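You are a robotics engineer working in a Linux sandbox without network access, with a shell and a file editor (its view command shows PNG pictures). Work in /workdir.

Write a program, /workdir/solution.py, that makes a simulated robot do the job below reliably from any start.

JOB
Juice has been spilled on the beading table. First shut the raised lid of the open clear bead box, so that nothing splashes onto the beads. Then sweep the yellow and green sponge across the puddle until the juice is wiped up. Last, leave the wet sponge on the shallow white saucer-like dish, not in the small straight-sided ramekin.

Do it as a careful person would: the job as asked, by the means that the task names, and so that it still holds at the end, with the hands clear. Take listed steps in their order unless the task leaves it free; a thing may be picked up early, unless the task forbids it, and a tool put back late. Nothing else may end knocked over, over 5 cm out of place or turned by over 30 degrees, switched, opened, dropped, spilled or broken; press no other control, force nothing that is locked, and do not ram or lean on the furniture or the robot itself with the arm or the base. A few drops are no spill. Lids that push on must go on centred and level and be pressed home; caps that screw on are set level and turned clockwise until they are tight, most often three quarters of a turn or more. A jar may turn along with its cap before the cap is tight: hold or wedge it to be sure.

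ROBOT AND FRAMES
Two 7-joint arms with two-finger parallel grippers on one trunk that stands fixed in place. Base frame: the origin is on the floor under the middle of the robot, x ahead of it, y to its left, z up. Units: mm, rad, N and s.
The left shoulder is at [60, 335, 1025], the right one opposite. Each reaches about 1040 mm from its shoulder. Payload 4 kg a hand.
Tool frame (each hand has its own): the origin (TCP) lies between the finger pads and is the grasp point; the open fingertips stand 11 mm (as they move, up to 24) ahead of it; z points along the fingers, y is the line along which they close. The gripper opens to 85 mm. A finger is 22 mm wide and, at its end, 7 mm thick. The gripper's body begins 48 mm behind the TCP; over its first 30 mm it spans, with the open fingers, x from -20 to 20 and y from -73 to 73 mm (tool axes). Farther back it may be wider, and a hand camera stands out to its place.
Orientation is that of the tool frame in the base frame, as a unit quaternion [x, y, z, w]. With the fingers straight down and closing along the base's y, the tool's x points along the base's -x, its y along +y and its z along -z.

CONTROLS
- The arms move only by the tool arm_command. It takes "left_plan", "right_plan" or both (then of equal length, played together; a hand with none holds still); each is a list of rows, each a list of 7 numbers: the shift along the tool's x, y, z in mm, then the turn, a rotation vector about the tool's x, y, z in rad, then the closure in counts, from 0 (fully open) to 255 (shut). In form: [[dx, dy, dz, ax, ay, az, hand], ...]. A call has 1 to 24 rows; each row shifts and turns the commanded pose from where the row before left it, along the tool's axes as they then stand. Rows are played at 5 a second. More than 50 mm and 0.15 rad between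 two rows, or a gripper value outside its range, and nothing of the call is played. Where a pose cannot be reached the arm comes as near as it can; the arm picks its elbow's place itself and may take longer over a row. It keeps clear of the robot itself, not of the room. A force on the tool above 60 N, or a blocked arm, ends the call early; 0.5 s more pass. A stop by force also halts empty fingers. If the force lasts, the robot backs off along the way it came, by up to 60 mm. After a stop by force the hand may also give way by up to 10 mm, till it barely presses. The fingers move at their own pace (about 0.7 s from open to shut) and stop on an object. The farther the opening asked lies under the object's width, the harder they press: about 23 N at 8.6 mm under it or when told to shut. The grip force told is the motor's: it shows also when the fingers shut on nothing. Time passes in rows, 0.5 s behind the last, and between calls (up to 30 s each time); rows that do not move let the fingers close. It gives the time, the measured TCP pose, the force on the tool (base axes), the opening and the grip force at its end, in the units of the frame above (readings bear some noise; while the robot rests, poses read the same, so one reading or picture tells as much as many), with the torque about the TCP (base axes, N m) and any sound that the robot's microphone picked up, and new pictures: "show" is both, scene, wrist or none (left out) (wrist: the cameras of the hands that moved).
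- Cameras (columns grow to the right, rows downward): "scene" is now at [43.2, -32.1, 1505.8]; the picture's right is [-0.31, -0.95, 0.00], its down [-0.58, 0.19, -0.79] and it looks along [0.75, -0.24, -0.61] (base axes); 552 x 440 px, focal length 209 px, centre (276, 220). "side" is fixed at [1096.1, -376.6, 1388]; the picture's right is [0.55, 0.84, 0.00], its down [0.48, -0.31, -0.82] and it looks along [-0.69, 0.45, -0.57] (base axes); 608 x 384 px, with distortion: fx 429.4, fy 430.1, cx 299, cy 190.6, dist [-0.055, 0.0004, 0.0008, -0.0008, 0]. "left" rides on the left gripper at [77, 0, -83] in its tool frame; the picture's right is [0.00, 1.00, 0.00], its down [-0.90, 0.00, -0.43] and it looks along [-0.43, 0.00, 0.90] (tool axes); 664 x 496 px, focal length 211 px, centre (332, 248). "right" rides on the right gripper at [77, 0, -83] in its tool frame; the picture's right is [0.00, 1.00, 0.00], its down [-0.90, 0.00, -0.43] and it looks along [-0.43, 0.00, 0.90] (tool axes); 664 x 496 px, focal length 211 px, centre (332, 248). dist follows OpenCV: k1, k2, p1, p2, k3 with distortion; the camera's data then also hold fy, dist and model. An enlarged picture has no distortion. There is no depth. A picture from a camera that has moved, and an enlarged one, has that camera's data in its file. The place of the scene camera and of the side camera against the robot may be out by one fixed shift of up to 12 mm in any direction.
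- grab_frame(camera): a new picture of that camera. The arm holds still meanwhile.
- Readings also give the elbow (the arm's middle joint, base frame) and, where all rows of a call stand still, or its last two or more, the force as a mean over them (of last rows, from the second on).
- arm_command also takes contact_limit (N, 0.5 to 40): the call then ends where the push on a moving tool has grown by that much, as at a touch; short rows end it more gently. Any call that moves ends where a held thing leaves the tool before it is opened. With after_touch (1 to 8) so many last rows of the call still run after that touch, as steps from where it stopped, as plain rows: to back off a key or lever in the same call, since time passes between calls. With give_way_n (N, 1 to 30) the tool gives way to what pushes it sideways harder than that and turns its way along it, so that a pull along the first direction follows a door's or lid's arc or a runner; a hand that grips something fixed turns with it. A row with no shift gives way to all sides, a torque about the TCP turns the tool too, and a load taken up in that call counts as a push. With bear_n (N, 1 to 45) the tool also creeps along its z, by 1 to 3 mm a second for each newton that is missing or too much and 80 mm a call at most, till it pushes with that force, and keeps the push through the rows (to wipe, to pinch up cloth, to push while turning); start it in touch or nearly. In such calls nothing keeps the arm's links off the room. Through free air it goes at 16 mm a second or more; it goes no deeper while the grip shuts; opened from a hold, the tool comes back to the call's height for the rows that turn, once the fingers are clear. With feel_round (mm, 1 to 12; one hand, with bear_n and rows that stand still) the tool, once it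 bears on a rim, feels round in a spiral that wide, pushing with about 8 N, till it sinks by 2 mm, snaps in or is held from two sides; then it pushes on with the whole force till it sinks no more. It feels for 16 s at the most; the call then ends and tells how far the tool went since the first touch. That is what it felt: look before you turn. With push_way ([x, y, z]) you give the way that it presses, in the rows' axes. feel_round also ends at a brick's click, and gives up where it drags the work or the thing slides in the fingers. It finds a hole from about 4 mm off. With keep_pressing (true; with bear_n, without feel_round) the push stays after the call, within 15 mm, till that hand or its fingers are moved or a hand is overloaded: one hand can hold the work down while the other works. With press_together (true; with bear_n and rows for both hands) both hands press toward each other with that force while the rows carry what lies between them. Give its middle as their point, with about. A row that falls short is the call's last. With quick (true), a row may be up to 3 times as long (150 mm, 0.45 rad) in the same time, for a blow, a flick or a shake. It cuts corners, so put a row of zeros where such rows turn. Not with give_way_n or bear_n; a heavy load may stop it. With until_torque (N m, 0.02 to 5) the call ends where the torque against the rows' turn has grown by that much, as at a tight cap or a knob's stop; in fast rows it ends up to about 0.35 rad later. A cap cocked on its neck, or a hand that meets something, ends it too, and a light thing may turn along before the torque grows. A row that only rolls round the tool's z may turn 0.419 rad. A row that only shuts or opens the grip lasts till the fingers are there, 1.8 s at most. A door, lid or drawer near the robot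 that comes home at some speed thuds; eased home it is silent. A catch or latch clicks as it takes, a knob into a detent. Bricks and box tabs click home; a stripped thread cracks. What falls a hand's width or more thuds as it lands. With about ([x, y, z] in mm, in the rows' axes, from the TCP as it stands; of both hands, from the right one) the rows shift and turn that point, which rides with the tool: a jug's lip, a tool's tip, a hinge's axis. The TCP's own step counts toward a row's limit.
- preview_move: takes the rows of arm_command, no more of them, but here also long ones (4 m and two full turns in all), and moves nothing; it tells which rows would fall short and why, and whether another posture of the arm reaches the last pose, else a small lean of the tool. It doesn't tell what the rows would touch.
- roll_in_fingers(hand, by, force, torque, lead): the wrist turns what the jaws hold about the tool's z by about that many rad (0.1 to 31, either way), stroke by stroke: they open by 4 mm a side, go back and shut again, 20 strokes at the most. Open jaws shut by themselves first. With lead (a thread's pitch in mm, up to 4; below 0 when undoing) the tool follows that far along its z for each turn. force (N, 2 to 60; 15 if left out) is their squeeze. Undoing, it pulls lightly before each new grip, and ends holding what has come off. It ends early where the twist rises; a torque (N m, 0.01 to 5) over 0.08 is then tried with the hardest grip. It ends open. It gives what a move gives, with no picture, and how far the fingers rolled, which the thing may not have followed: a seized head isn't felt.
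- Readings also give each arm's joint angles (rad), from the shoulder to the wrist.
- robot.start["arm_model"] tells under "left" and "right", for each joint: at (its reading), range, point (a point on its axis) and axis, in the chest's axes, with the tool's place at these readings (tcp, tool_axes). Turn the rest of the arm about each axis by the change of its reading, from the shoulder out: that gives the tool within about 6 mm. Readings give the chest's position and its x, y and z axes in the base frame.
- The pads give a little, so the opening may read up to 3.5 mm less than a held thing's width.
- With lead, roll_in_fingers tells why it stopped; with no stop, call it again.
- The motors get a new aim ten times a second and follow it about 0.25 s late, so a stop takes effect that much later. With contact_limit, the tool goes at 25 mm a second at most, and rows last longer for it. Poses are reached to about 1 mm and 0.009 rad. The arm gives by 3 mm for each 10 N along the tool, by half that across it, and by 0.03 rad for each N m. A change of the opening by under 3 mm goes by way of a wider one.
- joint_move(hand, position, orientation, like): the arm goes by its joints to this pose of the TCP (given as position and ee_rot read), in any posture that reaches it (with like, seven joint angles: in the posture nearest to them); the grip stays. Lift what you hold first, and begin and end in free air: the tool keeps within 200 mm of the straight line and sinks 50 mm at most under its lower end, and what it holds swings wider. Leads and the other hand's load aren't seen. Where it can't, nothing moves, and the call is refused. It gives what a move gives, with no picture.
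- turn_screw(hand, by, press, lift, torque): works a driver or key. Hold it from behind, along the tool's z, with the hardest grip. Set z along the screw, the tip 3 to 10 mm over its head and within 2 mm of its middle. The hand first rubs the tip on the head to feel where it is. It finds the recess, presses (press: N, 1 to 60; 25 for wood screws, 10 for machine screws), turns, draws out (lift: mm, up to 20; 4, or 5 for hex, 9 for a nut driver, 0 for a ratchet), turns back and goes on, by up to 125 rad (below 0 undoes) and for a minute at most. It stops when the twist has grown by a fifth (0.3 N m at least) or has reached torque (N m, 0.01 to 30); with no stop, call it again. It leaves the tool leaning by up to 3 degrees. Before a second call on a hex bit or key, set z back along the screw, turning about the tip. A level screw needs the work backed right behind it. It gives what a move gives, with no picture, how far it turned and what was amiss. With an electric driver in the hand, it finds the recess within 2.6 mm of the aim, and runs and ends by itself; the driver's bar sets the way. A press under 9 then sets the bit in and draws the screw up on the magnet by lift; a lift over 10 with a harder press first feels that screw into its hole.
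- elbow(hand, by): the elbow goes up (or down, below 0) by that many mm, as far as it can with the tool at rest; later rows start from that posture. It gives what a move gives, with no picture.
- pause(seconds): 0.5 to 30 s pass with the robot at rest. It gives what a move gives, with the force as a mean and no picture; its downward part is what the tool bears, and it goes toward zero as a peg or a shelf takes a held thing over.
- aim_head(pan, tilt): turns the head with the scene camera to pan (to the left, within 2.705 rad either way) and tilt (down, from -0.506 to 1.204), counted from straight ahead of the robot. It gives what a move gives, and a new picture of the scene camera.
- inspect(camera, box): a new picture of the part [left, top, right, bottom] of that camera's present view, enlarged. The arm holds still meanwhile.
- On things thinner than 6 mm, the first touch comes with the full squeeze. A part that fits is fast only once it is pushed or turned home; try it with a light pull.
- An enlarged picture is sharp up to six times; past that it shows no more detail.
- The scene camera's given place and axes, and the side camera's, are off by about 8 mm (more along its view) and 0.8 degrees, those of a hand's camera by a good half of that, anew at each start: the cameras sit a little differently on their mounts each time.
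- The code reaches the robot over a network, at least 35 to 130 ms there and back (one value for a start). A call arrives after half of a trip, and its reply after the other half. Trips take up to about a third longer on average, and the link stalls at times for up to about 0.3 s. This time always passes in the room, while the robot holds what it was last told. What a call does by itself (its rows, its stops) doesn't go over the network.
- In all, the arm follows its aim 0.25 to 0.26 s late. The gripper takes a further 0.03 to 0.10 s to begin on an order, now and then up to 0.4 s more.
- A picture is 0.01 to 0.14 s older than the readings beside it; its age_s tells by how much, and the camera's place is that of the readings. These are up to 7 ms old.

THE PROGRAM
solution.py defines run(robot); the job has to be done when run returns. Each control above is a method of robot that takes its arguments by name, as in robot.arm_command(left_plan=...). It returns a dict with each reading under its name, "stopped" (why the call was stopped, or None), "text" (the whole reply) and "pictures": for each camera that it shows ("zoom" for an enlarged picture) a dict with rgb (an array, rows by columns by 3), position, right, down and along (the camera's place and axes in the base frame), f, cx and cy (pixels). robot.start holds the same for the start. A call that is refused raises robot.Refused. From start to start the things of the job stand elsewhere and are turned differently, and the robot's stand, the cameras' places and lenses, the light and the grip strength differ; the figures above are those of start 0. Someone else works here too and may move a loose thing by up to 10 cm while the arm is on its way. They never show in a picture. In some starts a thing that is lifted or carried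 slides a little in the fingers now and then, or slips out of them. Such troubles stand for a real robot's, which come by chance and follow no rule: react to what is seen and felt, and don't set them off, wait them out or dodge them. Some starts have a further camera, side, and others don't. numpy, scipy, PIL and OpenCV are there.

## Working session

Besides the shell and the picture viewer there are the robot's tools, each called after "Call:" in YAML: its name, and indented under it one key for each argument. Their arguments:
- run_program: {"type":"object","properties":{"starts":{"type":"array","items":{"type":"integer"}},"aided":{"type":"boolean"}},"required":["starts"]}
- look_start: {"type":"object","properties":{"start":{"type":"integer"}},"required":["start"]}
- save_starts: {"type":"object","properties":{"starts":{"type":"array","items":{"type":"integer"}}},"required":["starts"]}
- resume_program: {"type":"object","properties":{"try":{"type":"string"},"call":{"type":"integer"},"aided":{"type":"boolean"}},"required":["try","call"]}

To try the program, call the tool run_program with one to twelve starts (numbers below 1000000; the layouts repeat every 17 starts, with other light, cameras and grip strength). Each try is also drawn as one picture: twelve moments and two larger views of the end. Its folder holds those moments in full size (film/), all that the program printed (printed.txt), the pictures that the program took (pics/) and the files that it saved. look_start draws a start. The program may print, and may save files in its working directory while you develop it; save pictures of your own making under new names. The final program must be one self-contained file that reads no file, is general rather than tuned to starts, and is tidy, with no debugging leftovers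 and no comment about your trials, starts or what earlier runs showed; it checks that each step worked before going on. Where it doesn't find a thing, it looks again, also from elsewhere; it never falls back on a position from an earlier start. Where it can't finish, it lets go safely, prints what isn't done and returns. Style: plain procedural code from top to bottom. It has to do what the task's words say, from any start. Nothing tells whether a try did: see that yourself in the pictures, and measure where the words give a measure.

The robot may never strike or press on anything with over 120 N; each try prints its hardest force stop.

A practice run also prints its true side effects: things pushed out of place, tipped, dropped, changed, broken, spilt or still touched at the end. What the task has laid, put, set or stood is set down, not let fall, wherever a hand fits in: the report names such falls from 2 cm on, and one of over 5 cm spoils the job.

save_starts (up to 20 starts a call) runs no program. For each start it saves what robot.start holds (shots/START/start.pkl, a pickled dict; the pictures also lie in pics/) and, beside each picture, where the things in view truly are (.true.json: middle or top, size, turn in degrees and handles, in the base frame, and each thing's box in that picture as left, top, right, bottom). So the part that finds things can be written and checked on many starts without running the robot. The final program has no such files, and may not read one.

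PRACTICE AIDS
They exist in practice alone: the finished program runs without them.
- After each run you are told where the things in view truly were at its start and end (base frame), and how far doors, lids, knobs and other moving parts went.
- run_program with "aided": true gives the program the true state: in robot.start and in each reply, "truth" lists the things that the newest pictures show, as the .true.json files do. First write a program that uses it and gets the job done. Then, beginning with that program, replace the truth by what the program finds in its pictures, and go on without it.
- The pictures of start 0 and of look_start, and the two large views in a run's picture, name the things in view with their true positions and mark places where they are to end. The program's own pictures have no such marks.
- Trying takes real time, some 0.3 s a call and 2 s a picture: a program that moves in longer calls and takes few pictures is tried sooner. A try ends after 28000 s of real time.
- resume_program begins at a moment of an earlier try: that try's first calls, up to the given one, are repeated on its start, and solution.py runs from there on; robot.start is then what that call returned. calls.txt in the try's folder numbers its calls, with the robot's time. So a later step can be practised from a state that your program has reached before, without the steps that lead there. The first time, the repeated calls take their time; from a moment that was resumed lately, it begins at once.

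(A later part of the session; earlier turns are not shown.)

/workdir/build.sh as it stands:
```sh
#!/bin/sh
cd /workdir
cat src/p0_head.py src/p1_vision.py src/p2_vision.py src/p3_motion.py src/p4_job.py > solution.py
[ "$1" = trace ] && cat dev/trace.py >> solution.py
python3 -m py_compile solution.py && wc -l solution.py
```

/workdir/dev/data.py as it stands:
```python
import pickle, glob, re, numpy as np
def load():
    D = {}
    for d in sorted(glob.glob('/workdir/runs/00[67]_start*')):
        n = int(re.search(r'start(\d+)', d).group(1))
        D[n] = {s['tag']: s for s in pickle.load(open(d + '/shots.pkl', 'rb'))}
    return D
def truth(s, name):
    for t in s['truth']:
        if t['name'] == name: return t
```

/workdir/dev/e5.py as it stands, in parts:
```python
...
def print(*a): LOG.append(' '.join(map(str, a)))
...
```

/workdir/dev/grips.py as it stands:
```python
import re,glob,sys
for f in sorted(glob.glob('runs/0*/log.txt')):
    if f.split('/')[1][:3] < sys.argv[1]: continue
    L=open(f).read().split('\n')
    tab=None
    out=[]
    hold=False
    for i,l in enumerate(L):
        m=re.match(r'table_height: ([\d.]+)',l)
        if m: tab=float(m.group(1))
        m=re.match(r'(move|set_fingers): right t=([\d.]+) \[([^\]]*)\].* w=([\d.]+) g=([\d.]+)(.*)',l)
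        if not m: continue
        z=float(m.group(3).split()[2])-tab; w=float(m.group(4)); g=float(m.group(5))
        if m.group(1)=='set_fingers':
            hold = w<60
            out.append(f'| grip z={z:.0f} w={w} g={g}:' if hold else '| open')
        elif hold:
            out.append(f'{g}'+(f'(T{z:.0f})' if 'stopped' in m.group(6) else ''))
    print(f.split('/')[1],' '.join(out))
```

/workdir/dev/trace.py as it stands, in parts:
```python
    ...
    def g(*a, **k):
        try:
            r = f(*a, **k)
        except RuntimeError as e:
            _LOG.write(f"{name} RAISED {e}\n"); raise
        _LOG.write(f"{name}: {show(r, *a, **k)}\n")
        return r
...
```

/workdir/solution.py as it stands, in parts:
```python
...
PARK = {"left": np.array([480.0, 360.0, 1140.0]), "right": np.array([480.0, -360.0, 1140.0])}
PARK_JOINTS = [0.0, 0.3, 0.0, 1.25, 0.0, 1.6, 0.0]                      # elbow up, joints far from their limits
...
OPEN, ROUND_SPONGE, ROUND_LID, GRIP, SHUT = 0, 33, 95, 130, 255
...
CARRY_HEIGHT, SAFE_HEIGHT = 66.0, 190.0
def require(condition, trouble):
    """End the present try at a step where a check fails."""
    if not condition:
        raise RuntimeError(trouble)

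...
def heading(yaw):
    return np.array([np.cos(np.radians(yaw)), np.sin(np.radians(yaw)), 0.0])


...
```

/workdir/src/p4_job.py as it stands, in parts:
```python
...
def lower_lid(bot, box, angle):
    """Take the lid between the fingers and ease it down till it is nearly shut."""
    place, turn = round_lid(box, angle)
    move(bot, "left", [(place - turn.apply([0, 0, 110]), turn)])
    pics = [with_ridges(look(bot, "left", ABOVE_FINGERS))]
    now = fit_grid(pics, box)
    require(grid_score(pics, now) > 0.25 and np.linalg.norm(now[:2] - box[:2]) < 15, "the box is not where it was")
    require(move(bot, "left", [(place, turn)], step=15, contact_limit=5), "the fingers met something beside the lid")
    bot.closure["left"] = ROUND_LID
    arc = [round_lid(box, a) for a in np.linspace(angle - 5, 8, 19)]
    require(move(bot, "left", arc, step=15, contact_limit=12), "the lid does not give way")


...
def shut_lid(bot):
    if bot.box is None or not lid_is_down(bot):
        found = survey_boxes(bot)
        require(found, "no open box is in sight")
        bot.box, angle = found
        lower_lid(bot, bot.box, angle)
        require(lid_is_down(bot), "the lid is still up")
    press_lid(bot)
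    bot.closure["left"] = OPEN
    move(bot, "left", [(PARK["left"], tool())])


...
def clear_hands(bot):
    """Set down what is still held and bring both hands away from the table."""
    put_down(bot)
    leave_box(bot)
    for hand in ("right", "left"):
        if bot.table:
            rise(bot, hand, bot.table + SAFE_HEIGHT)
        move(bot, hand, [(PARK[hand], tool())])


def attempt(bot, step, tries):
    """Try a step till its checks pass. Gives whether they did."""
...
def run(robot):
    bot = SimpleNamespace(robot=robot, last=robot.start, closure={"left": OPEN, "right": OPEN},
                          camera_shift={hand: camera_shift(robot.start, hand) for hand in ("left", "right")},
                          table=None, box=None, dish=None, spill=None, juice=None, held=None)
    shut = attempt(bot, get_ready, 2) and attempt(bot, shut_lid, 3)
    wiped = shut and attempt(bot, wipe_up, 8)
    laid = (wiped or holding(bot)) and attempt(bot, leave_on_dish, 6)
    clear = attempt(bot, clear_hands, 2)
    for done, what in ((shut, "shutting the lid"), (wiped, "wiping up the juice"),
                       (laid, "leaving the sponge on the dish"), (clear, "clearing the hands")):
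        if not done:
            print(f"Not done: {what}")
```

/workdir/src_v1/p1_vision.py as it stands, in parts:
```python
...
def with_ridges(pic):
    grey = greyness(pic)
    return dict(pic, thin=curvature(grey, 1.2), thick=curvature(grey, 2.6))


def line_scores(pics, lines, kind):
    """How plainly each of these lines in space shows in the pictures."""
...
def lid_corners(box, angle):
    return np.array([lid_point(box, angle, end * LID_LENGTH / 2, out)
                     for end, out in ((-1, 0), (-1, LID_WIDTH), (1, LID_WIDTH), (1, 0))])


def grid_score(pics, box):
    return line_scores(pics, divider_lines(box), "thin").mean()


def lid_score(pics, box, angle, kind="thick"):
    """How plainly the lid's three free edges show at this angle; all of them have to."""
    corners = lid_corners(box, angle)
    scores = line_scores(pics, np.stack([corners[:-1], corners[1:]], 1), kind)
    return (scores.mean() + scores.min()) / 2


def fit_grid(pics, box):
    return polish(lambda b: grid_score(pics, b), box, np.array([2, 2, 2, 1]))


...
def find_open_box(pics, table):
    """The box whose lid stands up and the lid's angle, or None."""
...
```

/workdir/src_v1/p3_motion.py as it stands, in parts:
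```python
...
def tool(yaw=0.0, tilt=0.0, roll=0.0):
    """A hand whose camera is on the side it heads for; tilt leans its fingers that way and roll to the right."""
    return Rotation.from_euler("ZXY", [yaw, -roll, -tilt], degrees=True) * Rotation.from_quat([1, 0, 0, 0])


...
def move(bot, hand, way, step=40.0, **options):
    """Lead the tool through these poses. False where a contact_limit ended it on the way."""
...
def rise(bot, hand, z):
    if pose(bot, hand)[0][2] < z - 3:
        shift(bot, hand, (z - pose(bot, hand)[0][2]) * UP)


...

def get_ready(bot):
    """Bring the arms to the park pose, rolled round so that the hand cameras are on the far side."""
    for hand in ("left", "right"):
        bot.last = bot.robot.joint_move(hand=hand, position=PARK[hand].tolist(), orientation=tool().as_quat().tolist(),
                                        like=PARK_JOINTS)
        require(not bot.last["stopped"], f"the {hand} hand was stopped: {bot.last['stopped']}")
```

```bash
cd /workdir && python3 dev/grips.py 012 && sed -n '/find_puddle/,$p' runs/012_start153/log.txt | cut -c1-170 | head -48
```

```text
012_start136 | grip z=30 w=44.4 g=7.0: 5.9 5.4 5.5 6.4(T34) 6.4 6.3 7.3 6.5 5.6 4.6 5.7 5.3 6.1(T52) | open
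012_start153 | grip z=29 w=43.9 g=7.7: 4.3 2.5 2.9(T47) | open | grip z=28 w=43.5 g=7.0: 5.8 5.2 5.7 6.8(T30) 6.3 6.8 6.7 6.7 6.2 6.1 5.5 5.3 6.1(T50) | open
012_start170 | grip z=31 w=44.8 g=6.3: 5.3 4.8 5.0 5.5(T34) 5.7 6.2 5.8 6.3 4.4 5.6 5.7 5.1 5.8(T52) | open
012_start85 | grip z=30 w=43.9 g=6.8: 6.3 6.4 5.9 6.2 6.1(T33) 6.9 7.1 7.1 6.8 6.1 6.1 6.0 5.8 6.2(T52) | open
find_puddle: (3778, array([ 661., -187.]), array([ 735., -107.]))
move: right t=63.1 [658.2 -28.8 929.3] err[-1.5  2.7 -0.7] F[0.2, 0.0, 0.1] w=74.4 g=0.0  
move: right t=64.7 [661.3 -31.2 840.7] err[ 1.6  0.3 -0.2] F[0.3, -0.6, -0.2] w=74.4 g=0.0  
look: #5
find_sponge: (array([667.2, -30.3, 774.3]), 171.69883728027344)
move: right t=66.2 [661.4 -33.8 806.1] err[ 0.2 -0.8  0.1] F[-0.4, 0.0, -0.4] w=74.4 g=0.0  
move: right t=68.1 [660.4 -32.8 786.5] err[-0.8  0.2 17.5] F[0.5, 0.2, -1.0] w=74.4 g=0.1 stopped in row 7 (right hand): the force on the tool changed by as much as was a
move: right t=69.1 [661.4 -30.3 807. ] err[1.  2.5 1. ] F[0.2, 0.5, 0.2] w=74.0 g=0.1  
move: right t=70.1 [660.4 -36.8 806. ] err[-0.5 -1.4  0. ] F[-0.1, 0.1, -0.4] w=74.6 g=0.0  
move: right t=72.5 [661.1 -34.4 770.2] err[0.2 1.  1.2] F[0.3, 0.9, 2.9] w=74.6 g=1.2  
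set_fingers: right t=73.7 [661.4 -32.4 773.4] err F[-1.1, 1.3, 6.1] w=43.9 g=7.7  
move: right t=74.7 [661.1 -36.2 801.7] err[-0.3 -3.8 -4.3] F[-0.2, 0.3, -0.5] w=42.7 g=4.3  
move: right t=75.7 [657.4 -61.1 802.5] err[-0.1 -0.2  0.8] F[-0.3, 0.5, -0.6] w=42.2 g=2.5  
move: right t=77.3 [658.1 -61.3 790.9] err[ 0.7 -0.2 28.5] F[-0.3, 0.0, 1.6] w=42.2 g=2.9 stopped in row 5 (right hand): the force on the tool changed by as much as was a
set_fingers: right t=78.5 [657.4 -60.7 790.4] err F[0.2, -0.2, 0.1] w=74.3 g=0.0  
move: right t=80.7 [657.9 -60.  851.1] err[0.5 0.7 0.7] F[-1.2, -0.4, 0.5] w=74.3 g=0.1  
move: right t=81.9 [657.3 -61.8 932. ] err[-0.6 -1.8  2. ] F[0.3, -0.2, 0.1] w=74.3 g=0.0  
move: right t=84.1 [ 558.   -99.1 1154. ] err[-0.6  0.9 -0.9] F[-0.5, -0.2, 0.0] w=85.3 g=0.0  
look: #6
find_sponge: (array([658.9, -68.4, 778.5]), 167.69628143310547)
find_dish: [ 534. -229.  763.]
move: right t=86.8 [653.9 -63.7 928.1] err[ 0.3  3.5 -1.9] F[0.6, 0.5, -0.2] w=74.4 g=0.1  
move: right t=88.2 [654.4 -67.7 838.2] err[ 0.8 -0.5 -0.3] F[-0.2, -0.5, 0.1] w=74.4 g=0.0  
look: #7
find_sponge: (array([661.2, -67.2, 773.3]), 167.75643920898438)
move: right t=89.7 [655.2 -67.8 806.4] err[-0.6 -1.8  0.4] F[0.2, -0.2, -0.1] w=74.4 g=0.0  
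move: right t=92.2 [655.7 -67.2 769. ] err[-0.1 -1.2  0. ] F[0.5, -1.1, 0.2] w=74.4 g=0.0  
set_fingers: right t=93.4 [656.2 -66.1 771.8] err F[-1.2, 0.5, 3.6] w=43.5 g=7.0  
move: right t=94.4 [655.4 -66.6 801.9] err[-0.8 -0.5 -4.1] F[0.0, 0.4, 0.3] w=43.3 g=5.8  
move: right t=95.4 [656.1 -65.9 806.9] err[0.7 0.7 0.9] F[0.1, -0.1, -0.5] w=43.3 g=5.2  
move: right t=96.8 [693.7 -76.9 807.2] err[ 0.7 -0.9  1.2] F[0.0, -0.4, 0.2] w=43.3 g=5.7  
move: right t=99.6 [692.5 -75.2 774.5] err[-1.2  1.7 12.1] F[0.2, -0.5, 1.5] w=43.3 g=6.8 stopped in row 11 (right hand): the force on the tool changed by as much as was 
look: #8
held_offset: [ 9.1 -0.3  0. ]
find_dish: None
move: right t=103.6 [ 689.4 -218.3  772.1] err[-0.  -0.6 -2.4] F[-0.3, 2.0, 3.1] w=43.3 g=6.3  
look: #9
held_offset: [8.9 1.5 0. ]
find_dish: None
move: right t=107.5 [690.2 -81.6 772.1] err[ 0.6 -4.1  0. ] F[0.3, -1.9, 3.4] w=43.3 g=6.8  
look: #10
held_offset: [ 8.9 -1.5  0. ]
find_dish: None
move: right t=111.3 [ 689.9 -211.4  771.9] err[ 0.3  5.1 -0.2] F[0.3, 3.2, 2.8] w=43.3 g=6.7  
look: #11
held_offset: [9.7 1.5 0. ]
find_dish: None
move: right t=115.1 [689.  -81.5 771.9] err[ 0.2 -4.   0. ] F[-0.6, -3.0, 2.9] w=43.3 g=6.7  
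```

```bash
cd /workdir && cat > dev/fault_moved.py <<'E'


# ---- development test: the first sighting of box, sponge and dish is made wrong, as if they were moved afterwards
_rng = None
def _off(lo, hi):
    a = _rng.uniform(0, 360)
    return _rng.uniform(lo, hi) * heading(a)
_first = set()
_survey_boxes, _survey_table = survey_boxes, survey_table
def survey_boxes(bot):
    r = _survey_boxes(bot)
    if r and "box" not in _first:
        _first.add("box"); d = _off(30, 100); print("TEST box off by", d)
        r = (r[0] + [*d, 0], r[1])
    return r
def survey_table(bot):
    top, yaw = _survey_table(bot)
    if "table" not in _first:
        _first.add("table"); d, e = _off(50, 100), _off(50, 100); print("TEST sponge off by", d, "dish off by", e)
        top = top + d; bot.dish = bot.dish + e
    return top, yaw
_run2 = run
def run(robot):
    global _rng
    _rng = np.random.default_rng(int(robot.start["pictures"]["left"]["rgb"].sum()) % 100000)
    _run2(robot)
E
cat > dev/fault_drop.py <<'E'


# ---- development test: the fingers are opened for a moment on the way, as if the sponge slipped out
class _Dropper:
    def __init__(self, robot):
        self._r, self.count = robot, 0
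        rng = np.random.default_rng(int(robot.start["pictures"]["left"]["rgb"].sum()) % 100000)
        self.rng, self.at = rng, {int(rng.integers(1, 3)), int(rng.integers(4, 7))}
    def __getattr__(self, name):
        return getattr(self._r, name)
    def arm_command(self, **k):
        plan = k.get("right_plan")
        if plan and plan[0][6] == GRIP and len(k) == 1 and sum(abs(row[1]) for row in plan) > 8 and len(plan) > 2:
            self.count += 1
            if self.count in self.at:
                cut = int(self.rng.integers(1, len(plan)))
                print("TEST drop in carry", self.count, "row", cut, "of", len(plan))
                self._r.arm_command(right_plan=plan[:cut] + [[0, 0, 0, 0, 0, 0, 45]] * 2)
                return self._r.arm_command(right_plan=plan[cut:])
        return self._r.arm_command(**k)
_run2 = run
def run(robot):
    _run2(_Dropper(robot))
E
./build.sh trace && cat dev/fault_moved.py >> solution.py
```

```text
763 solution.py
```

Call:
run_program:
  starts: [1,3,5,7,9,12]
  aided: true

```text
start 1: the program ran to its end; ended at 128 s after 65 calls; force stops 0; side effects: none; picture: runs/013_start1/film.png
truly, at the start (base frame, mm): far bead box lid middle [821.0, 105.0, 864.0], turned to 100.0 degrees (shut 0.0, open 115.0); sponge middle [626.0, 64.0, 756.0]; repair dish middle [555.0, -132.0, 752.0], turned 39.0 degrees
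truly, at the end (base frame, mm): far bead box lid middle [822.0, 210.0, 778.0], turned to -0.0 degrees (shut 0.0, open 115.0); sponge middle [554.0, -133.0, 779.0]; repair dish middle [555.0, -132.0, 752.0], turned 39.0 degrees
truly, parts that move: far bead box lid turns from 0 (shut) to 115 (open) degrees: 100 at the start, -0 to 100 on the way, -0 at the end; near bead box lid turns from 0 (shut) to 115 (open) degrees: -0 at the start, -0 to -0 on the way, -0 at the end
TEST box off by [-36.2  -3.1   0. ]
shut_lid: the box is not where it was
TEST sponge off by [ 35.3 -53.9   0. ] dish off by [-78.1  46.2   0. ]

start 3: the program ran to its end; ended at 135 s after 68 calls; force stops 0; side effects: none; picture: runs/013_start3/film.png
truly, at the start (base frame, mm): far bead box lid middle [871.0, 55.0, 864.0], turned to 100.0 degrees (shut 0.0, open 115.0); sponge middle [633.0, 68.0, 756.0]; repair dish middle [678.0, -272.0, 752.0], turned 105.0 degrees
truly, at the end (base frame, mm): far bead box lid middle [872.0, 157.0, 778.0], turned to -0.0 degrees (shut 0.0, open 115.0); sponge middle [678.0, -274.0, 779.0]; repair dish middle [678.0, -272.0, 752.0], turned 105.0 degrees; short bracelet bar middle [652.0, 602.0, 803.0], turned -142.0 degrees; bracelet price sign middle [662.0, 598.0, 804.0], turned -142.0 degrees
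truly, parts that move: far bead box lid turns from 0 (shut) to 115 (open) degrees: 100 at the start, -0 to 101 on the way, -0 at the end; near bead box lid turns from 0 (shut) to 115 (open) degrees: -0 at the start, -0 to -0 on the way, -0 at the end; tool drawer slides from 0 (shut) to 340 (open) mm: 0 at the start, 0 to 0 on the way, 0 at the end
TEST box off by [  9.8 -45.5   0. ]
shut_lid: the lid does not give way
TEST sponge off by [-19.3  74.    0. ] dish off by [  0.3 -98.4   0. ]

start 5: the program ran to its end; ended at 124 s after 65 calls; force stops 0; side effects: none; picture: runs/013_start5/film.png
truly, at the start (base frame, mm): far bead box lid middle [771.0, 105.0, 864.0], turned to 100.0 degrees (shut 0.0, open 115.0); sponge middle [524.0, -60.0, 756.0]; repair dish middle [647.0, -196.0, 752.0], turned -166.0 degrees
truly, at the end (base frame, mm): far bead box lid middle [772.0, 210.0, 778.0], turned to -0.0 degrees (shut 0.0, open 115.0); sponge middle [645.0, -196.0, 779.0]; repair dish middle [647.0, -196.0, 752.0], turned -166.0 degrees; short bracelet bar middle [552.0, 652.0, 803.0], turned -142.0 degrees; grey bead middle [670.0, 278.0, 748.0], turned -46.0 degrees; grey bead middle [660.0, 258.0, 748.0], turned 9.0 degrees; silver link middle [848.0, 606.0, 1078.0], turned to -0.1 degrees (shut 0.0, open 75.0); grey bead middle [671.0, 258.0, 748.0], turned 39.0 degrees; near bead box lid middle [743.0, 398.0, 778.0], turned to -0.0 degrees (shut 0.0, open 115.0)
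truly, parts that move: far bead box lid turns from 0 (shut) to 115 (open) degrees: 100 at the start, -0 to 100 on the way, -0 at the end; silver link turns from 0 (shut) to 75 (open) degrees: -0.1 at the start, -0.1 to -0.1 on the way, -0.1 at the end; near bead box lid turns from 0 (shut) to 115 (open) degrees: -0 at the start, -0 to -0 on the way, -0 at the end
TEST box off by [30.  -6.5  0. ]
shut_lid: the box is not where it was
TEST sponge off by [ 54.6 -42.2   0. ] dish off by [ 15.9 -66.8   0. ]

start 7: the program ran to its end; ended at 129 s after 65 calls; force stops 0; side effects: none; picture: runs/013_start7/film.png
truly, at the start (base frame, mm): far bead box lid middle [821.0, 55.0, 864.0], turned to 100.0 degrees (shut 0.0, open 115.0); sponge middle [582.0, 13.0, 756.0]; repair dish middle [720.0, -277.0, 752.0], turned 87.0 degrees
truly, at the end (base frame, mm): far bead box lid middle [823.0, 160.0, 778.0], turned to -0.0 degrees (shut 0.0, open 115.0); sponge middle [716.0, -277.0, 778.0]; repair dish middle [720.0, -277.0, 752.0], turned 87.0 degrees; short bracelet bar middle [602.0, 602.0, 803.0], turned -142.0 degrees; bracelet price sign middle [612.0, 598.0, 804.0], turned -142.0 degrees; aqua bead middle [685.0, 312.0, 749.0], turned 0.0 degrees; aqua bead middle [685.0, 297.0, 749.0], turned -35.0 degrees; aqua bead middle [686.0, 285.0, 749.0], turned 71.0 degrees
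truly, parts that move: far bead box lid turns from 0 (shut) to 115 (open) degrees: 100 at the start, -0 to 100 on the way, -0 at the end; near bead box lid turns from 0 (shut) to 115 (open) degrees: -0 at the start, -0 to -0 on the way, -0 at the end; tool drawer slides from 0 (shut) to 340 (open) mm: 0 at the start, 0 to 0 on the way, 0 at the end
TEST box off by [ 7.7 45.2  0. ]
shut_lid: the box is not where it was
TEST sponge off by [ 14.7 -63.3   0. ] dish off by [31.4 61.2  0. ]

start 9: the program ran to its end; ended at 123 s after 67 calls; force stops 0; side effects: none; picture: runs/013_start9/film.png
truly, at the start (base frame, mm): far bead box lid middle [821.0, 55.0, 864.0], turned to 100.0 degrees (shut 0.0, open 115.0); sponge middle [562.0, -43.0, 756.0]; repair dish middle [632.0, -234.0, 752.0], turned -108.0 degrees
truly, at the end (base frame, mm): far bead box lid middle [823.0, 160.0, 778.0], turned to -0.0 degrees (shut 0.0, open 115.0); sponge middle [629.0, -233.0, 779.0]; repair dish middle [632.0, -234.0, 752.0], turned -108.0 degrees; short bracelet bar middle [602.0, 602.0, 803.0], turned -142.0 degrees; bracelet price sign middle [612.0, 598.0, 804.0], turned -142.0 degrees; aqua bead middle [685.0, 312.0, 749.0], turned 0.0 degrees; aqua bead middle [685.0, 297.0, 749.0], turned -35.0 degrees; aqua bead middle [686.0, 285.0, 749.0], turned 71.0 degrees
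truly, parts that move: far bead box lid turns from 0 (shut) to 115 (open) degrees: 100 at the start, -0 to 100 on the way, -0 at the end; near bead box lid turns from 0 (shut) to 115 (open) degrees: -0 at the start, -0 to -0 on the way, -0 at the end; silver link turns from 0 (shut) to 75 (open) degrees: -0.1 at the start, -0.1 to -0.1 on the way, -0.1 at the end
TEST box off by [ 20.3 -23.    0. ]
shut_lid: the box is not where it was
TEST sponge off by [68.7 36.   0. ] dish off by [ -0.8 -51.7   0. ]

start 12: the program ran to its end; ended at 73 s after 38 calls; force stops 0; side effects: sponge was laid on the spill, not wiped over it; picture: runs/013_start12/film.png
truly, at the start (base frame, mm): far bead box lid middle [821.0, 105.0, 864.0], turned to 100.0 degrees (shut 0.0, open 115.0); sponge middle [631.0, 57.0, 756.0]; repair dish middle [584.0, -203.0, 752.0], turned -92.0 degrees
truly, at the end (base frame, mm): far bead box lid middle [817.0, 205.0, 778.0], turned to -0.0 degrees (shut 0.0, open 115.0); sponge middle [631.0, 57.0, 756.0]; repair dish middle [584.0, -203.0, 752.0], turned -92.0 degrees; aqua bead middle [673.0, 376.0, 749.0], turned -109.0 degrees; aqua bead middle [673.0, 388.0, 749.0], turned -98.0 degrees; aqua bead middle [685.0, 362.0, 749.0], turned 0.0 degrees; aqua bead middle [685.0, 347.0, 749.0], turned -35.0 degrees; aqua bead middle [686.0, 335.0, 749.0], turned 71.0 degrees; aqua bead middle [687.0, 378.0, 749.0], turned 172.0 degrees; aqua bead middle [687.0, 388.0, 749.0], turned 11.0 degrees; navy blue bead middle [682.0, 424.0, 748.0], turned -158.0 degrees; aqua bead middle [698.0, 346.0, 749.0], turned 44.0 degrees; navy blue bead middle [692.0, 414.0, 748.0], turned 71.0 degrees
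truly, parts that move: far bead box lid turns from 0 (shut) to 115 (open) degrees: 100 at the start, -0 to 100 on the way, -0 at the end; near bead box lid turns from 0 (shut) to 115 (open) degrees: -0 at the start, -0 to -0 on the way, -0 at the end
TEST box off by [36.4 19.3  0. ]
shut_lid: the lid is still up
shut_lid: the left hand cannot reach its aim
shut_lid: the left hand cannot reach its aim
Not done: shutting the lid
Not done: wiping up the juice
Not done: leaving the sponge on the dish
```

```bash
cd /workdir && cut -c1-230 runs/013_start12/log.txt; echo; sed -n '1,/lid_is_down: True/p' runs/013_start3/log.txt | cut -c1-230
```

```text
camera_shift: [ 3.   0.  11.6]
camera_shift: [ 3.  -3.5  6.8]
move: left t=17.9 [ 616.4  210.1 1136.7] err[0.4 0.1 1. ] F[0.1, -0.2, -1.0] w=85.1 g=0.1  
look: #0
move: left t=20.0 [ 615.9   10.3 1132.6] err[-0.1  0.3 -3.1] F[0.2, -0.3, -0.4] w=85.1 g=0.0  
look: #1
table_height: 744.0
find_open_box: (array([822.5, 207.7, 742.9,  -0.6]), np.float64(101.0))
move: left t=25.5 [ 656.7  105.8 1000.5] err[ 0.8 -2.   0.6] F[-0.2, 0.0, 0.9] w=85.1 g=0.0  
look: #2
move: left t=30.8 [740.2 116.4 930.4] err[-0.1  2.6  0.9] F[0.0, -0.1, 0.4] w=85.1 g=0.0  
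move: left t=39.6 [741.1 264.4 830.4] err[-0.6 -0.4  2. ] F[0.3, -0.2, 0.3] w=53.2 g=0.5  
move: left t=42.8 [683.8 265.1 829.4] err[ 1.5  0.1 -1. ] F[-0.2, 0.5, 0.0] w=53.2 g=0.4  
move: left t=44.0 [683.4 263.  887.8] err[-0.4 -2.1 -1.2] F[0.3, -0.6, -0.5] w=53.2 g=0.0  ['heard: click']
move: left t=46.6 [ 663.4  268.  1079.6] err[-1.6  1.  -0.1] F[0.4, -0.3, -0.6] w=84.8 g=0.0  
look: #3
move: left t=48.0 [ 714.4  208.2 1078.5] err[-0.6  1.2 -1.2] F[0.2, -0.5, -0.2] w=84.8 g=0.1  
look: #4
move: left t=49.7 [ 633.3  322.2 1080.5] err[-0.8 -0.9  0.8] F[-0.3, -0.9, -0.1] w=84.8 g=0.2  
look: #5
lid_is_down: False
move: left t=51.1 [ 665.1  264.2 1080.2] err[1.  1.1 0.5] F[1.0, 0.0, -0.3] w=84.8 g=0.1  
look: #6
move: left t=52.6 [ 712.6  198.1 1079.8] err[ 0.5 -1.8  0.1] F[0.3, -0.9, -0.8] w=84.8 g=0.1  
look: #7
move: left t=54.4 [ 632.1  321.4 1077.5] err[ 0.   1.5 -2.2] F[0.7, 0.1, 0.0] w=84.8 g=0.0  
look: #8
lid_is_down: False
move: left t=56.1 [ 616.9  210.  1135.2] err[ 0.9  0.  -0.5] F[0.3, 0.4, 0.1] w=84.8 g=0.2  
look: #9
move RAISED the left hand cannot reach its aim
move: left t=61.3 [ 661.4  257.4 1077.8] err[-0.7 -2.5 -1.9] F[0.3, -0.1, -0.1] w=84.8 g=0.0  
look: #10
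move: left t=62.7 [ 712.5  198.5 1079.1] err[ 0.4 -1.4 -0.6] F[0.4, 0.0, 0.0] w=84.8 g=0.0  
look: #11
move: left t=64.5 [ 633.1  317.  1080.5] err[-1.6  2.8  0.8] F[0.2, -0.2, 0.5] w=84.8 g=0.0  
look: #12
lid_is_down: False
move: left t=66.5 [ 615.3  209.8 1135.4] err[-0.7 -0.2 -0.3] F[-0.5, 0.2, -0.3] w=84.8 g=0.0  
look: #13
move RAISED the left hand cannot reach its aim
move: right t=70.2 [ 479.9 -360.  1139.9] err[-0.1  0.  -0.1] F[-0.4, -0.8, 0.4] w=85.2 g=0.1  
move: left t=72.8 [ 479.6  359.8 1140.9] err[-0.4 -0.2  0.9] F[-0.4, 0.3, -0.9] w=84.8 g=0.1  

camera_shift: [2.5 1.2 3.6]
camera_shift: [ 1.8  1.5 -4. ]
move: left t=18.3 [ 617.8  208.8 1133.6] err[ 1.8 -1.2 -2.1] F[0.6, -0.1, -0.3] w=85.2 g=0.0  
look: #0
move: left t=20.3 [ 613.4    9.8 1137.3] err[-2.6 -0.2  1.6] F[-0.4, -0.1, 0.6] w=85.2 g=0.1  
look: #1
table_height: 743.0
find_open_box: (array([872.1, 161.6, 742.4,   0.2]), np.float64(101.0))
move: left t=25.9 [ 680.3   -4.3 1000.3] err[-0.1  1.4  0.9] F[0.3, -0.3, 0.4] w=85.2 g=0.1  
look: #2
move: left t=31.2 [765.7   1.3 926.9] err[ 1.  -0.  -2.1] F[-0.4, -0.4, -0.2] w=85.2 g=0.1  
move: left t=36.3 [763.9 101.1 920. ] err[ -0.3 -51.2  92.1] F[0.1, 1.3, 0.7] w=53.3 g=0.0 stopped in row 10 (left hand): the force on the tool changed by as much as was asked; the commanded pose now lies on the row's line, as far
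move: left t=39.4 [704.  100.1 920.4] err[-0.9 -0.8  0.4] F[-0.5, 0.5, 0.2] w=53.3 g=0.0  
move: left t=42.4 [ 688.   155.1 1076.8] err[ 0.1 -1.  -1.9] F[-0.2, -0.3, 0.4] w=84.9 g=0.1  
look: #3
move: left t=43.9 [ 738.6   96.2 1080.2] err[0.7 0.1 1.5] F[0.9, 0.2, 0.3] w=84.9 g=0.0  
look: #4
move: left t=45.7 [ 656.5  217.1 1076.1] err[-1.4  1.  -2.6] F[-0.4, 0.1, 0.6] w=84.9 g=0.1  
look: #5
lid_is_down: False
move: left t=47.0 [ 617.7  210.5 1135.5] err[ 1.7  0.5 -0.2] F[-0.7, 0.1, 1.3] w=84.9 g=0.0  
look: #6
move: left t=49.1 [ 616.     7.4 1138.1] err[-0.  -2.6  2.4] F[0.1, -0.4, 1.0] w=84.9 g=0.0  
look: #7
find_open_box: (array([872.1, 161.6, 742.6,   0.2]), np.float64(85.0))
move: left t=53.3 [ 669.4   91.8 1001.2] err[-1.2  1.7 -0.8] F[0.1, -0.8, 0.2] w=84.9 g=0.0  
look: #8
move: left t=58.6 [756.5  87.3 931.9] err[ 1.7 -0.   0.6] F[0.0, -0.3, 0.3] w=84.9 g=0.0  
move: left t=65.8 [753.2 197.5 828.4] err[-1.2 -0.2  0.3] F[-1.2, -0.1, -0.8] w=53.1 g=0.2  
move: left t=69.0 [696.  197.8 828.4] err[1.1 0.5 0. ] F[-0.3, -1.1, -0.3] w=53.1 g=0.0  ['heard: click']
move: left t=70.1 [695.  197.9 888.5] err[-1.   0.1  0.5] F[-0.6, 0.9, -0.4] w=53.1 g=0.0  
move: left t=73.6 [ 679.5  203.  1079.4] err[1.4 1.4 0.7] F[0.4, 0.9, 0.6] w=85.2 g=0.0  
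look: #9
lid_is_down: True
```

```bash
cd /workdir && cat dev/t3.py | head -60; ls dev /tmp/D.pkl
```

```text
from data import *
import time
exec(''.join(open(f'../src/{f}.py').read() for f in ('p0_head','p1_vision','p2_vision')))
D=pickle.load(open('/tmp/D.pkl','rb')); np.set_printoptions(precision=1,suppress=True,linewidth=220)
for n in D:
    out=[]
    for k in ('R1','R2','hover','dish'):
        s=D[n][k]; t=truth(s,'repair dish'); t0=time.time()
        p,sc=find_dish(s['pic'],740); b=sc.max()
        cv2.circle(sc,(int(p[1]+600),int(p[0]-350)),70,0,-1)
        out.append(f"{k} {(p-t['centre'])[:2] if t else None} {b:.2f}/{sc.max():.2f}")
    for k in ('R2','hover'):
        s=D[n][k]; t=truth(s,'sponge'); r=find_sponge(s['pic'],740)
        out.append(f"S {r[0]-[*t['centre'][:2],771] if r else None}")
    print(n,*out,sep=' | ')
print(time.time()-t0)
/tmp/D.pkl

dev:
base.py
data.py
dump.py
e1.py
e2.py
e3.py
e4.py
e5.py
fault_drop.py
fault_moved.py
grips.py
mont.py
prep.py
t1.py
t2.py
t3.py
t4.py
t5.py
t6.py
t7.py
trace.py
vis0.py
vis1.py
vis2.py
vis3.py
vis4.py
```

```bash
cd /workdir && python3 - <<'E'
import pickle,numpy as np
np.set_printoptions(precision=2,suppress=True,linewidth=200)
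for n in (12,3):
    S=pickle.load(open(f'runs/013_start{n}/shots.pkl','rb'))
    for i,s in enumerate(S[:14]):
        r=s['read']; print(n,i,s['cam'],np.array(r['left_position']),np.array(r['left_joint angles']),r['left_elbow'])
S=pickle.load(open('shots/0/start.pkl','rb')) if __import__('os').path.exists('shots/0/start.pkl') else None
if S: print([j['range'] for j in S['arm_model']['left']['joints']] if 'joints' in S['arm_model']['left'] else S['arm_model']['left'])
E
ls runs/013_start12/pics | grep png | tr '\n' ' '; sed -n 14,40p runs/013_start12/calls.txt
```

```text
12 0 left [ 616.4  210.1 1136.7] [ 0.24  0.37 -0.04  1.17  0.11  1.27 -0.28] [207.1, 299.7, 1418.0]
12 1 left [ 615.9   10.3 1132.6] [ 0.6   0.62 -0.03  0.78  0.22  1.46 -0.62] [263.7, 198.5, 1367.9]
12 2 left [ 656.7  105.8 1000.5] [ 0.9   0.49  0.44  1.8   1.09  0.32 -1.49] [188.9, 177.5, 1393.8]
12 3 left [ 663.4  268.  1079.6] [ 0.77  0.73  1.39  1.24  2.26 -1.38 -2.69] [272.6, 137.4, 1332.4]
12 4 left [ 714.4  208.2 1078.5] [ 0.69  0.85  1.34  0.95  2.21 -1.48 -2.88] [313.4, 132.2, 1299.0]
12 5 left [ 633.3  322.2 1080.5] [ 0.75  0.67  1.42  1.36  2.29 -1.35 -2.56] [261.4, 156.7, 1351.0]
12 6 left [ 665.1  264.2 1080.2] [ 0.77  0.74  1.4   1.22  2.26 -1.4  -2.71] [277.3, 137.1, 1328.5]
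12 7 left [ 712.6  198.1 1079.8] [ 0.71  0.85  1.35  0.95  2.2  -1.48 -2.91] [310.2, 129.9, 1296.8]
12 8 left [ 632.1  321.4 1077.5] [ 0.76  0.67  1.43  1.37  2.29 -1.35 -2.55] [260.8, 154.0, 1349.3]
12 9 left [ 616.9  210.  1135.2] [ 0.96  0.67  1.5   1.19  2.34 -1.5  -2.83] [221.2, 119.0, 1351.2]
12 10 left [ 661.4  257.4 1077.8] [ 0.78  1.03  1.91  1.24  1.81 -1.74 -2.55] [328.3, 86.7, 1234.3]
12 11 left [ 712.5  198.5 1079.1] [ 0.72  1.05  1.84  0.95  1.75 -1.73 -2.8 ] [349.2, 95.4, 1227.6]
12 12 left [ 633.1  317.  1080.5] [ 0.74  0.99  1.93  1.36  1.85 -1.74 -2.37] [331.6, 101.3, 1251.3]
12 13 left [ 615.3  209.8 1135.4] [ 0.93  0.92  1.96  1.21  1.94 -1.78 -2.65] [275.8, 66.7, 1274.3]
3 0 left [ 617.8  208.8 1133.6] [ 0.26  0.38  0.01  1.16  0.09  1.27 -0.27] [211.0, 295.4, 1416.7]
3 1 left [ 613.4    9.8 1137.3] [ 0.61  0.61 -0.03  0.78  0.22  1.47 -0.62] [256.7, 199.9, 1369.8]
3 2 left [ 680.3   -4.3 1000.3] [ 0.95  0.66  0.35  1.48  0.84  0.54 -1.32] [213.8, 121.3, 1357.2]
3 3 left [ 688.   155.1 1076.8] [ 0.17  0.62 -0.33  0.99  0.35  1.25 -0.47] [301.0, 292.4, 1371.1]
3 4 left [ 738.6   96.2 1080.2] [ 0.31  0.85 -0.29  0.52  0.38  1.47 -0.45] [361.0, 240.5, 1305.3]
3 5 left [ 656.5  217.1 1076.1] [ 0.04  0.5  -0.34  1.19  0.29  1.15 -0.38] [258.7, 327.8, 1395.6]
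3 6 left [ 617.7  210.5 1135.5] [ 0.05  0.4  -0.34  1.16  0.26  1.28 -0.38] [217.6, 327.8, 1415.9]
3 7 left [ 616.     7.4 1138.1] [ 0.5   0.65 -0.33  0.73  0.43  1.52 -0.7 ] [288.0, 216.7, 1360.4]
3 8 left [ 669.4   91.8 1001.2] [ 0.53  0.48 -0.03  1.78  1.4   0.41 -1.79] [231.5, 237.3, 1398.4]
3 9 left [ 679.5  203.  1079.4] [ 0.66  0.61  0.85  1.11  2.67 -1.24 -3.06] [259.4, 186.9, 1365.6]
3 10 right [ 481.   358.3 1142.1] [ 0.72  0.43  1.31  1.28  2.72 -1.73 -2.65] [201.7, 218.1, 1404.5]
3 11 right [ 481.   358.2 1142.1] [ 0.72  0.43  1.31  1.28  2.72 -1.73 -2.65] [201.7, 218.1, 1404.5]
3 12 right [ 481.1  358.1 1142.1] [ 0.72  0.43  1.31  1.28  2.72 -1.73 -2.65] [201.7, 218.1, 1404.5]
3 13 right [ 481.   358.2 1142.1] [ 0.72  0.43  1.31  1.28  2.72 -1.73 -2.65] [201.7, 218.1, 1404.5]
{'at': [-0.0007, 0.18448, -0.45012, 1.38265, 0.07924, 1.59069, 2.70072], 'range': [[-3.05433, 3.05433], [-2.19911, 2.19911], [-3.05433, 3.05433], [0.03491, 2.53073], [-3.05433, 3.05433], [-2.04204, 2.04204], [-3.05433, 3.05433]], 'point': [[60.0, 330.0, -128.4], [60.0, 335.4, 0.0], [98.6, 341.8, 206.8], [134.4, 336.1, 414.1], [320.2, 241.4, 419.1], [415.9, 196.0, 421.4], [416.0, 195.7, 254.0]], 'axis': [[0.0, 0.0, -1.0], [-0.0008, 1.0, 0.0], [0.1834, 0.0001, 0.983], [0.427, 0.9007, -0.0798], [0.9041, -0.4267, 0.0216], [0.4268, 0.9043, -0.0006], [0.0012, -0.0012, -1.0]], 'slides': [False, False, False, False, False, False, False], 'tcp': [416.2, 195.5, 111.9], 'tool_axes': [[-1.0, 0.0001, -0.0012], [0.0001, 1.0, -0.0012], [0.0012, -0.0012, -1.0]]}
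000_left.png 000_right.png 000_scene.png 000_side.png 006_zoom.png 008_zoom.png 011_zoom.png 020_zoom.png 022_zoom.png 024_zoom.png 026_zoom.png 029_zoom.png 031_zoom.png 033_zoom.png 037_zoom.png 039_zoom.png 042_zoom.png 044_zoom.png 14 46.7 s inspect
15 48.0 s arm_command
16 48.0 s inspect
17 49.7 s arm_command
18 49.8 s inspect
19 51.1 s arm_command
20 51.2 s inspect
21 52.6 s arm_command
22 52.7 s inspect
23 54.4 s arm_command
24 54.4 s inspect
25 56.1 s arm_command
26 56.2 s inspect
27 59.1 s arm_command
28 61.3 s arm_command
29 61.4 s inspect
30 62.7 s arm_command
31 62.8 s inspect
32 64.5 s arm_command
33 64.5 s inspect
34 66.5 s arm_command
35 66.5 s inspect
36 69.2 s arm_command
37 70.2 s arm_command
38 72.8 s arm_command
```

```bash
cd /workdir && cat > dev/t8.py <<'E'
import pickle,glob,sys,time
from multiprocessing import Pool
exec(''.join(open(f'/workdir/src/{f}.py').read() for f in ('p0_head','p1_vision','p2_vision')))
np.set_printoptions(precision=2,suppress=True,linewidth=220)
cv2.setNumThreads(1)
def one(f):
    S=pickle.load(open(f,'rb'))
    if len(S)<4 or S[2]['cam']!='left' or S[2]['box'] is None: return f+' skip'
    rng=np.random.default_rng(1)
    s=S[2]; box=s['box']; pics=[with_ridges(s['pic'])]
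    now=fit_grid(pics,box)
    corners=lid_corners(now,101)
    e=line_scores(pics,np.stack([corners[:-1],corners[1:]],1),'thick')
    t0=time.time(); g=find_open_box(pics,s['table']); dt=time.time()-t0
    worst=[]
    for _ in range(40):
        d=rng.uniform(20,100)*heading(rng.uniform(0,360)); b=box+[*d,0]; n=fit_grid(pics,b)
        if np.linalg.norm(n[:2]-b[:2])<15: worst.append((grid_score(pics,n),lid_score(pics,n,101)))
    worst=np.array(worst)
    o=f"{f.split('/')[3]} approach grid {grid_score(pics,now):.2f} lid {lid_score(pics,now,101):.2f} {e} global {None if g is None else (g[0]-box,g[1])} wrong: grid {worst[:,0].max():.2f} lid {worst[worst[:,0]>0.25,1].max(initial=-1):.2f} {dt:.1f}s"
    return o
with Pool(8) as p:
    for o in p.map(one,sorted(glob.glob('/workdir/runs/01[012]_*/shots.pkl')+glob.glob('/workdir/runs/009_*/shots.pkl'))): print(o)
E
nproc; python3 dev/t8.py
```

```text
2
009_start52 approach grid 0.75 lid 0.75 [0.97 0.87 0.66] global (array([-0.67, -1.46,  0.61,  0.13]), np.float64(101.0)) wrong: grid 0.63 lid 0.15 7.0s
009_start53 approach grid 0.79 lid 0.52 [0.84 0.43 0.57] global (array([ 0.07,  0.2 , -0.3 , -0.18]), np.float64(100.0)) wrong: grid 0.66 lid 0.07 7.1s
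009_start54 approach grid 0.73 lid 0.65 [0.98 0.84 0.51] global (array([-0.72,  0.62,  0.92,  0.07]), np.float64(101.0)) wrong: grid 0.61 lid 0.17 7.4s
/workdir/runs/009_start55/shots.pkl skip
009_start56 approach grid 0.77 lid 0.70 [0.98 0.89 0.58] global (array([-2.74, -0.74,  1.6 ,  0.1 ]), np.float64(101.0)) wrong: grid 0.65 lid 0.12 7.0s
009_start57 approach grid 0.75 lid -0.11 [ 0.47 -0.43  0.58] global (array([-0.24,  0.71,  0.49, -0.42]), np.float64(100.0)) wrong: grid 0.62 lid 0.02 7.1s
009_start58 approach grid 0.75 lid 0.78 [0.97 0.93 0.7 ] global (array([-1.45,  0.14,  1.87,  0.1 ]), np.float64(101.0)) wrong: grid 0.63 lid 0.25 7.2s
/workdir/runs/009_start67/shots.pkl skip
010_start68 approach grid 0.59 lid 0.22 [ 0.71 -0.    0.62] global (array([-2.3 , -1.76,  2.13,  0.14]), np.float64(100.0)) wrong: grid 0.49 lid 0.03 7.3s
010_start72 approach grid 0.77 lid 0.76 [0.93 0.94 0.67] global (array([-0.7 , -0.69,  2.38,  0.08]), np.float64(101.0)) wrong: grid 0.65 lid 0.11 7.4s
010_start73 approach grid 0.66 lid 0.07 [ 0.51 -0.18  0.66] global (array([-0.88, -0.38,  1.59, -0.16]), np.float64(100.0)) wrong: grid 0.55 lid 0.03 7.3s
010_start76 approach grid 0.65 lid 0.64 [0.91 0.6  0.58] global (array([-1.4 , -2.25,  1.86,  0.03]), np.float64(100.0)) wrong: grid 0.54 lid 0.15 7.3s
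010_start77 approach grid 0.77 lid -0.04 [ 0.41 -0.26  0.37] global (array([ 0.72,  0.38,  0.08, -0.34]), np.float64(100.0)) wrong: grid 0.65 lid 0.04 7.3s
010_start78 approach grid 0.77 lid 0.78 [0.98 0.93 0.69] global (array([-0.87, -1.07,  1.61,  0.15]), np.float64(101.0)) wrong: grid 0.65 lid 0.16 7.3s
010_start79 approach grid 0.76 lid 0.21 [ 0.63 -0.    0.61] global (array([ 0.23, -0.72,  0.11, -0.07]), np.float64(100.0)) wrong: grid 0.64 lid 0.07 7.2s
010_start80 approach grid 0.69 lid -0.08 [ 0.5  -0.38  0.53] global (array([-0.19,  2.23,  3.49, -0.44]), np.float64(100.0)) wrong: grid 0.58 lid 0.05 7.3s
010_start81 approach grid 0.79 lid 0.69 [0.95 0.81 0.6 ] global (array([-1.02, -1.89,  2.13,  0.04]), np.float64(101.0)) wrong: grid 0.65 lid 0.22 7.3s
010_start82 approach grid 0.75 lid 0.73 [0.97 0.91 0.62] global (array([-2.13, -1.5 ,  2.67,  0.24]), np.float64(101.0)) wrong: grid 0.62 lid 0.14 7.3s
010_start83 approach grid 0.60 lid 0.40 [0.78 0.26 0.62] global (array([-1.64, -0.59,  1.53, -0.11]), np.float64(100.0)) wrong: grid 0.49 lid 0.11 7.2s
010_start84 approach grid 0.73 lid -0.37 [ 0.22 -0.75  0.58] global (array([-0.88, -0.84,  0.05, -0.23]), np.float64(100.0)) wrong: grid 0.61 lid 0.02 7.1s
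011_start102 approach grid 0.64 lid 0.25 [0.68 0.06 0.58] global (array([ 0.14, -0.11, -1.03, -0.12]), np.float64(100.0)) wrong: grid 0.53 lid 0.05 7.1s
011_start119 approach grid 0.72 lid 0.72 [0.97 0.77 0.64] global (array([-0.65, -0.21,  0.91, -0.01]), np.float64(101.0)) wrong: grid 0.59 lid 0.21 7.1s
011_start18 approach grid 0.67 lid -0.30 [ 0.3  -0.66  0.56] global (array([-0.34, -0.34,  0.28, -0.18]), np.float64(100.0)) wrong: grid 0.56 lid 0.02 7.0s
011_start19 approach grid 0.68 lid 0.37 [0.73 0.22 0.59] global (array([-0.29, -0.14, -0.03, -0.18]), np.float64(100.0)) wrong: grid 0.56 lid 0.03 7.0s
011_start23 approach grid 0.71 lid 0.64 [0.96 0.87 0.51] global (array([-0.63,  0.73,  1.79,  0.06]), np.float64(101.0)) wrong: grid 0.59 lid 0.21 7.3s
011_start33 approach grid 0.75 lid 0.69 [0.98 0.8  0.6 ] global (array([-1.97,  0.02,  2.19, -0.05]), np.float64(101.0)) wrong: grid 0.62 lid 0.21 7.2s
011_start68 approach grid 0.59 lid 0.22 [0.7  0.   0.63] global (array([-2.37, -1.8 ,  1.89,  0.18]), np.float64(100.0)) wrong: grid 0.50 lid 0.02 5.9s
011_start85 approach grid 0.70 lid 0.63 [0.98 0.86 0.48] global (array([-1.71, -1.57,  2.41,  0.16]), np.float64(101.0)) wrong: grid 0.59 lid 0.16 5.8s
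012_start136 approach grid 0.76 lid 0.69 [0.94 0.74 0.61] global (array([ 0.57, -0.  ,  0.33, -0.13]), np.float64(101.0)) wrong: grid 0.63 lid 0.23 5.7s
012_start153 approach grid 0.76 lid 0.76 [0.98 0.91 0.66] global (array([-1.86, -1.42,  1.48,  0.05]), np.float64(101.0)) wrong: grid 0.64 lid 0.18 5.6s
012_start170 approach grid 0.72 lid -0.33 [ 0.23 -0.7   0.58] global (array([-3.97, -1.85,  2.69, -0.02]), np.float64(100.0)) wrong: grid 0.59 lid 0.02 5.8s
012_start85 approach grid 0.70 lid 0.64 [0.98 0.86 0.5 ] global (array([-1.52, -1.33,  2.15,  0.15]), np.float64(101.0)) wrong: grid 0.59 lid 0.15 5.8s
```

```bash
cd /workdir && python3 - <<'E'
p='src/p3_motion.py'
s=open(p).read()
old=s[s.index('def get_ready(bot):'):]
new='''def park(bot, hand):
    if bot.table:
        rise(bot, hand, bot.table + SAFE_HEIGHT)
    move(bot, hand, [(PARK[hand], tool())])


def get_ready(bot):
    """Bring the arms to the park pose, in a posture that leaves the joints room and has the cameras on the far side."""
    for hand in ("left", "right"):
        if bot.table:
            park(bot, hand)
        bot.last = bot.robot.joint_move(hand=hand, position=PARK[hand].tolist(), orientation=tool().as_quat().tolist(),
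                                        like=PARK_JOINTS)
        require(not bot.last["stopped"], f"the {hand} hand was stopped: {bot.last['stopped']}")

'''
s=s.replace(old,new)
open(p,'w').write(s)

p='src/p4_job.py'
s=open(p).read()
s=s.replace('''    now = fit_grid(pics, box)
    require(grid_score(pics, now) > 0.25 and np.linalg.norm(now[:2] - box[:2]) < 15, "the box is not where it was")
''','''    seen = find_open_box(pics, bot.table)
    now = seen[0] if seen else fit_grid(pics, box)
    require(grid_score(pics, now) > 0.25 and np.linalg.norm(now[:2] - box[:2]) < 12, "the box is not where it was")
    bot.box = box
''')
s=s.replace('''        found = survey_boxes(bot)
        require(found, "no open box is in sight")
        bot.box, angle = found
        lower_lid(bot, bot.box, angle)
''','''        get_ready(bot)
        found = survey_boxes(bot)
        require(found, "no open box is in sight")
        lower_lid(bot, *found)
''')
s=s.replace('''    bot.closure["left"] = OPEN
    move(bot, "left", [(PARK["left"], tool())])
''','''    bot.closure["left"] = OPEN
    park(bot, "left")
''')
s=s.replace('''    for hand in ("right", "left"):
        if bot.table:
            rise(bot, hand, bot.table + SAFE_HEIGHT)
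        move(bot, hand, [(PARK[hand], tool())])
''','''    park(bot, "right")
    park(bot, "left")
''')
s=s.replace('shut = attempt(bot, get_ready, 2) and attempt(bot, shut_lid, 3)','shut = attempt(bot, shut_lid, 4)')
open(p,'w').write(s)
E
tail -22 src/p3_motion.py
cat > dev/fault_lid.py <<'E'


# ---- development test: after the first lowering the lid is left standing at 60 degrees
_lower_lid, _round_lid, _n = lower_lid, round_lid, [0]
def lower_lid(bot, box, angle):
    _n[0] += 1
    _lower_lid(bot, box, angle)
_lid_is_down = lid_is_down
def lid_is_down(bot):
    r = _lid_is_down(bot)
    print("TEST lid_is_down", r, bot.last["left_joint angles"])
    return r
def round_lid(box, angle):
    return _round_lid(box, max(angle, 62) if _n[0] == 2 else angle)
_get_ready = get_ready
def get_ready(bot):
    a = bot.last["left_joint angles"]; t = bot.last["time_s"]
    _get_ready(bot)
    print("TEST get_ready", a, "->", bot.last["left_joint angles"], bot.last["time_s"] - t)
E
./build.sh trace && cat dev/fault_moved.py dev/fault_lid.py >> solution.py
```

```text
    """Bring the open hand's camera to this place and take a picture of what lies clear of the fingers."""
    turn = tool(tilt=tilt)
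    bot.closure[hand] = OPEN
    move(bot, hand, [(np.array(camera_place) - turn.apply(CAMERA_MOUNT), turn)])
    return look(bot, hand, ABOVE_FINGERS)


def park(bot, hand):
    if bot.table:
        rise(bot, hand, bot.table + SAFE_HEIGHT)
    move(bot, hand, [(PARK[hand], tool())])


def get_ready(bot):
    """Bring the arms to the park pose, in a posture that leaves the joints room and has the cameras on the far side."""
    for hand in ("left", "right"):
        if bot.table:
            park(bot, hand)
        bot.last = bot.robot.joint_move(hand=hand, position=PARK[hand].tolist(), orientation=tool().as_quat().tolist(),
                                        like=PARK_JOINTS)
        require(not bot.last["stopped"], f"the {hand} hand was stopped: {bot.last['stopped']}")

772 solution.py
```

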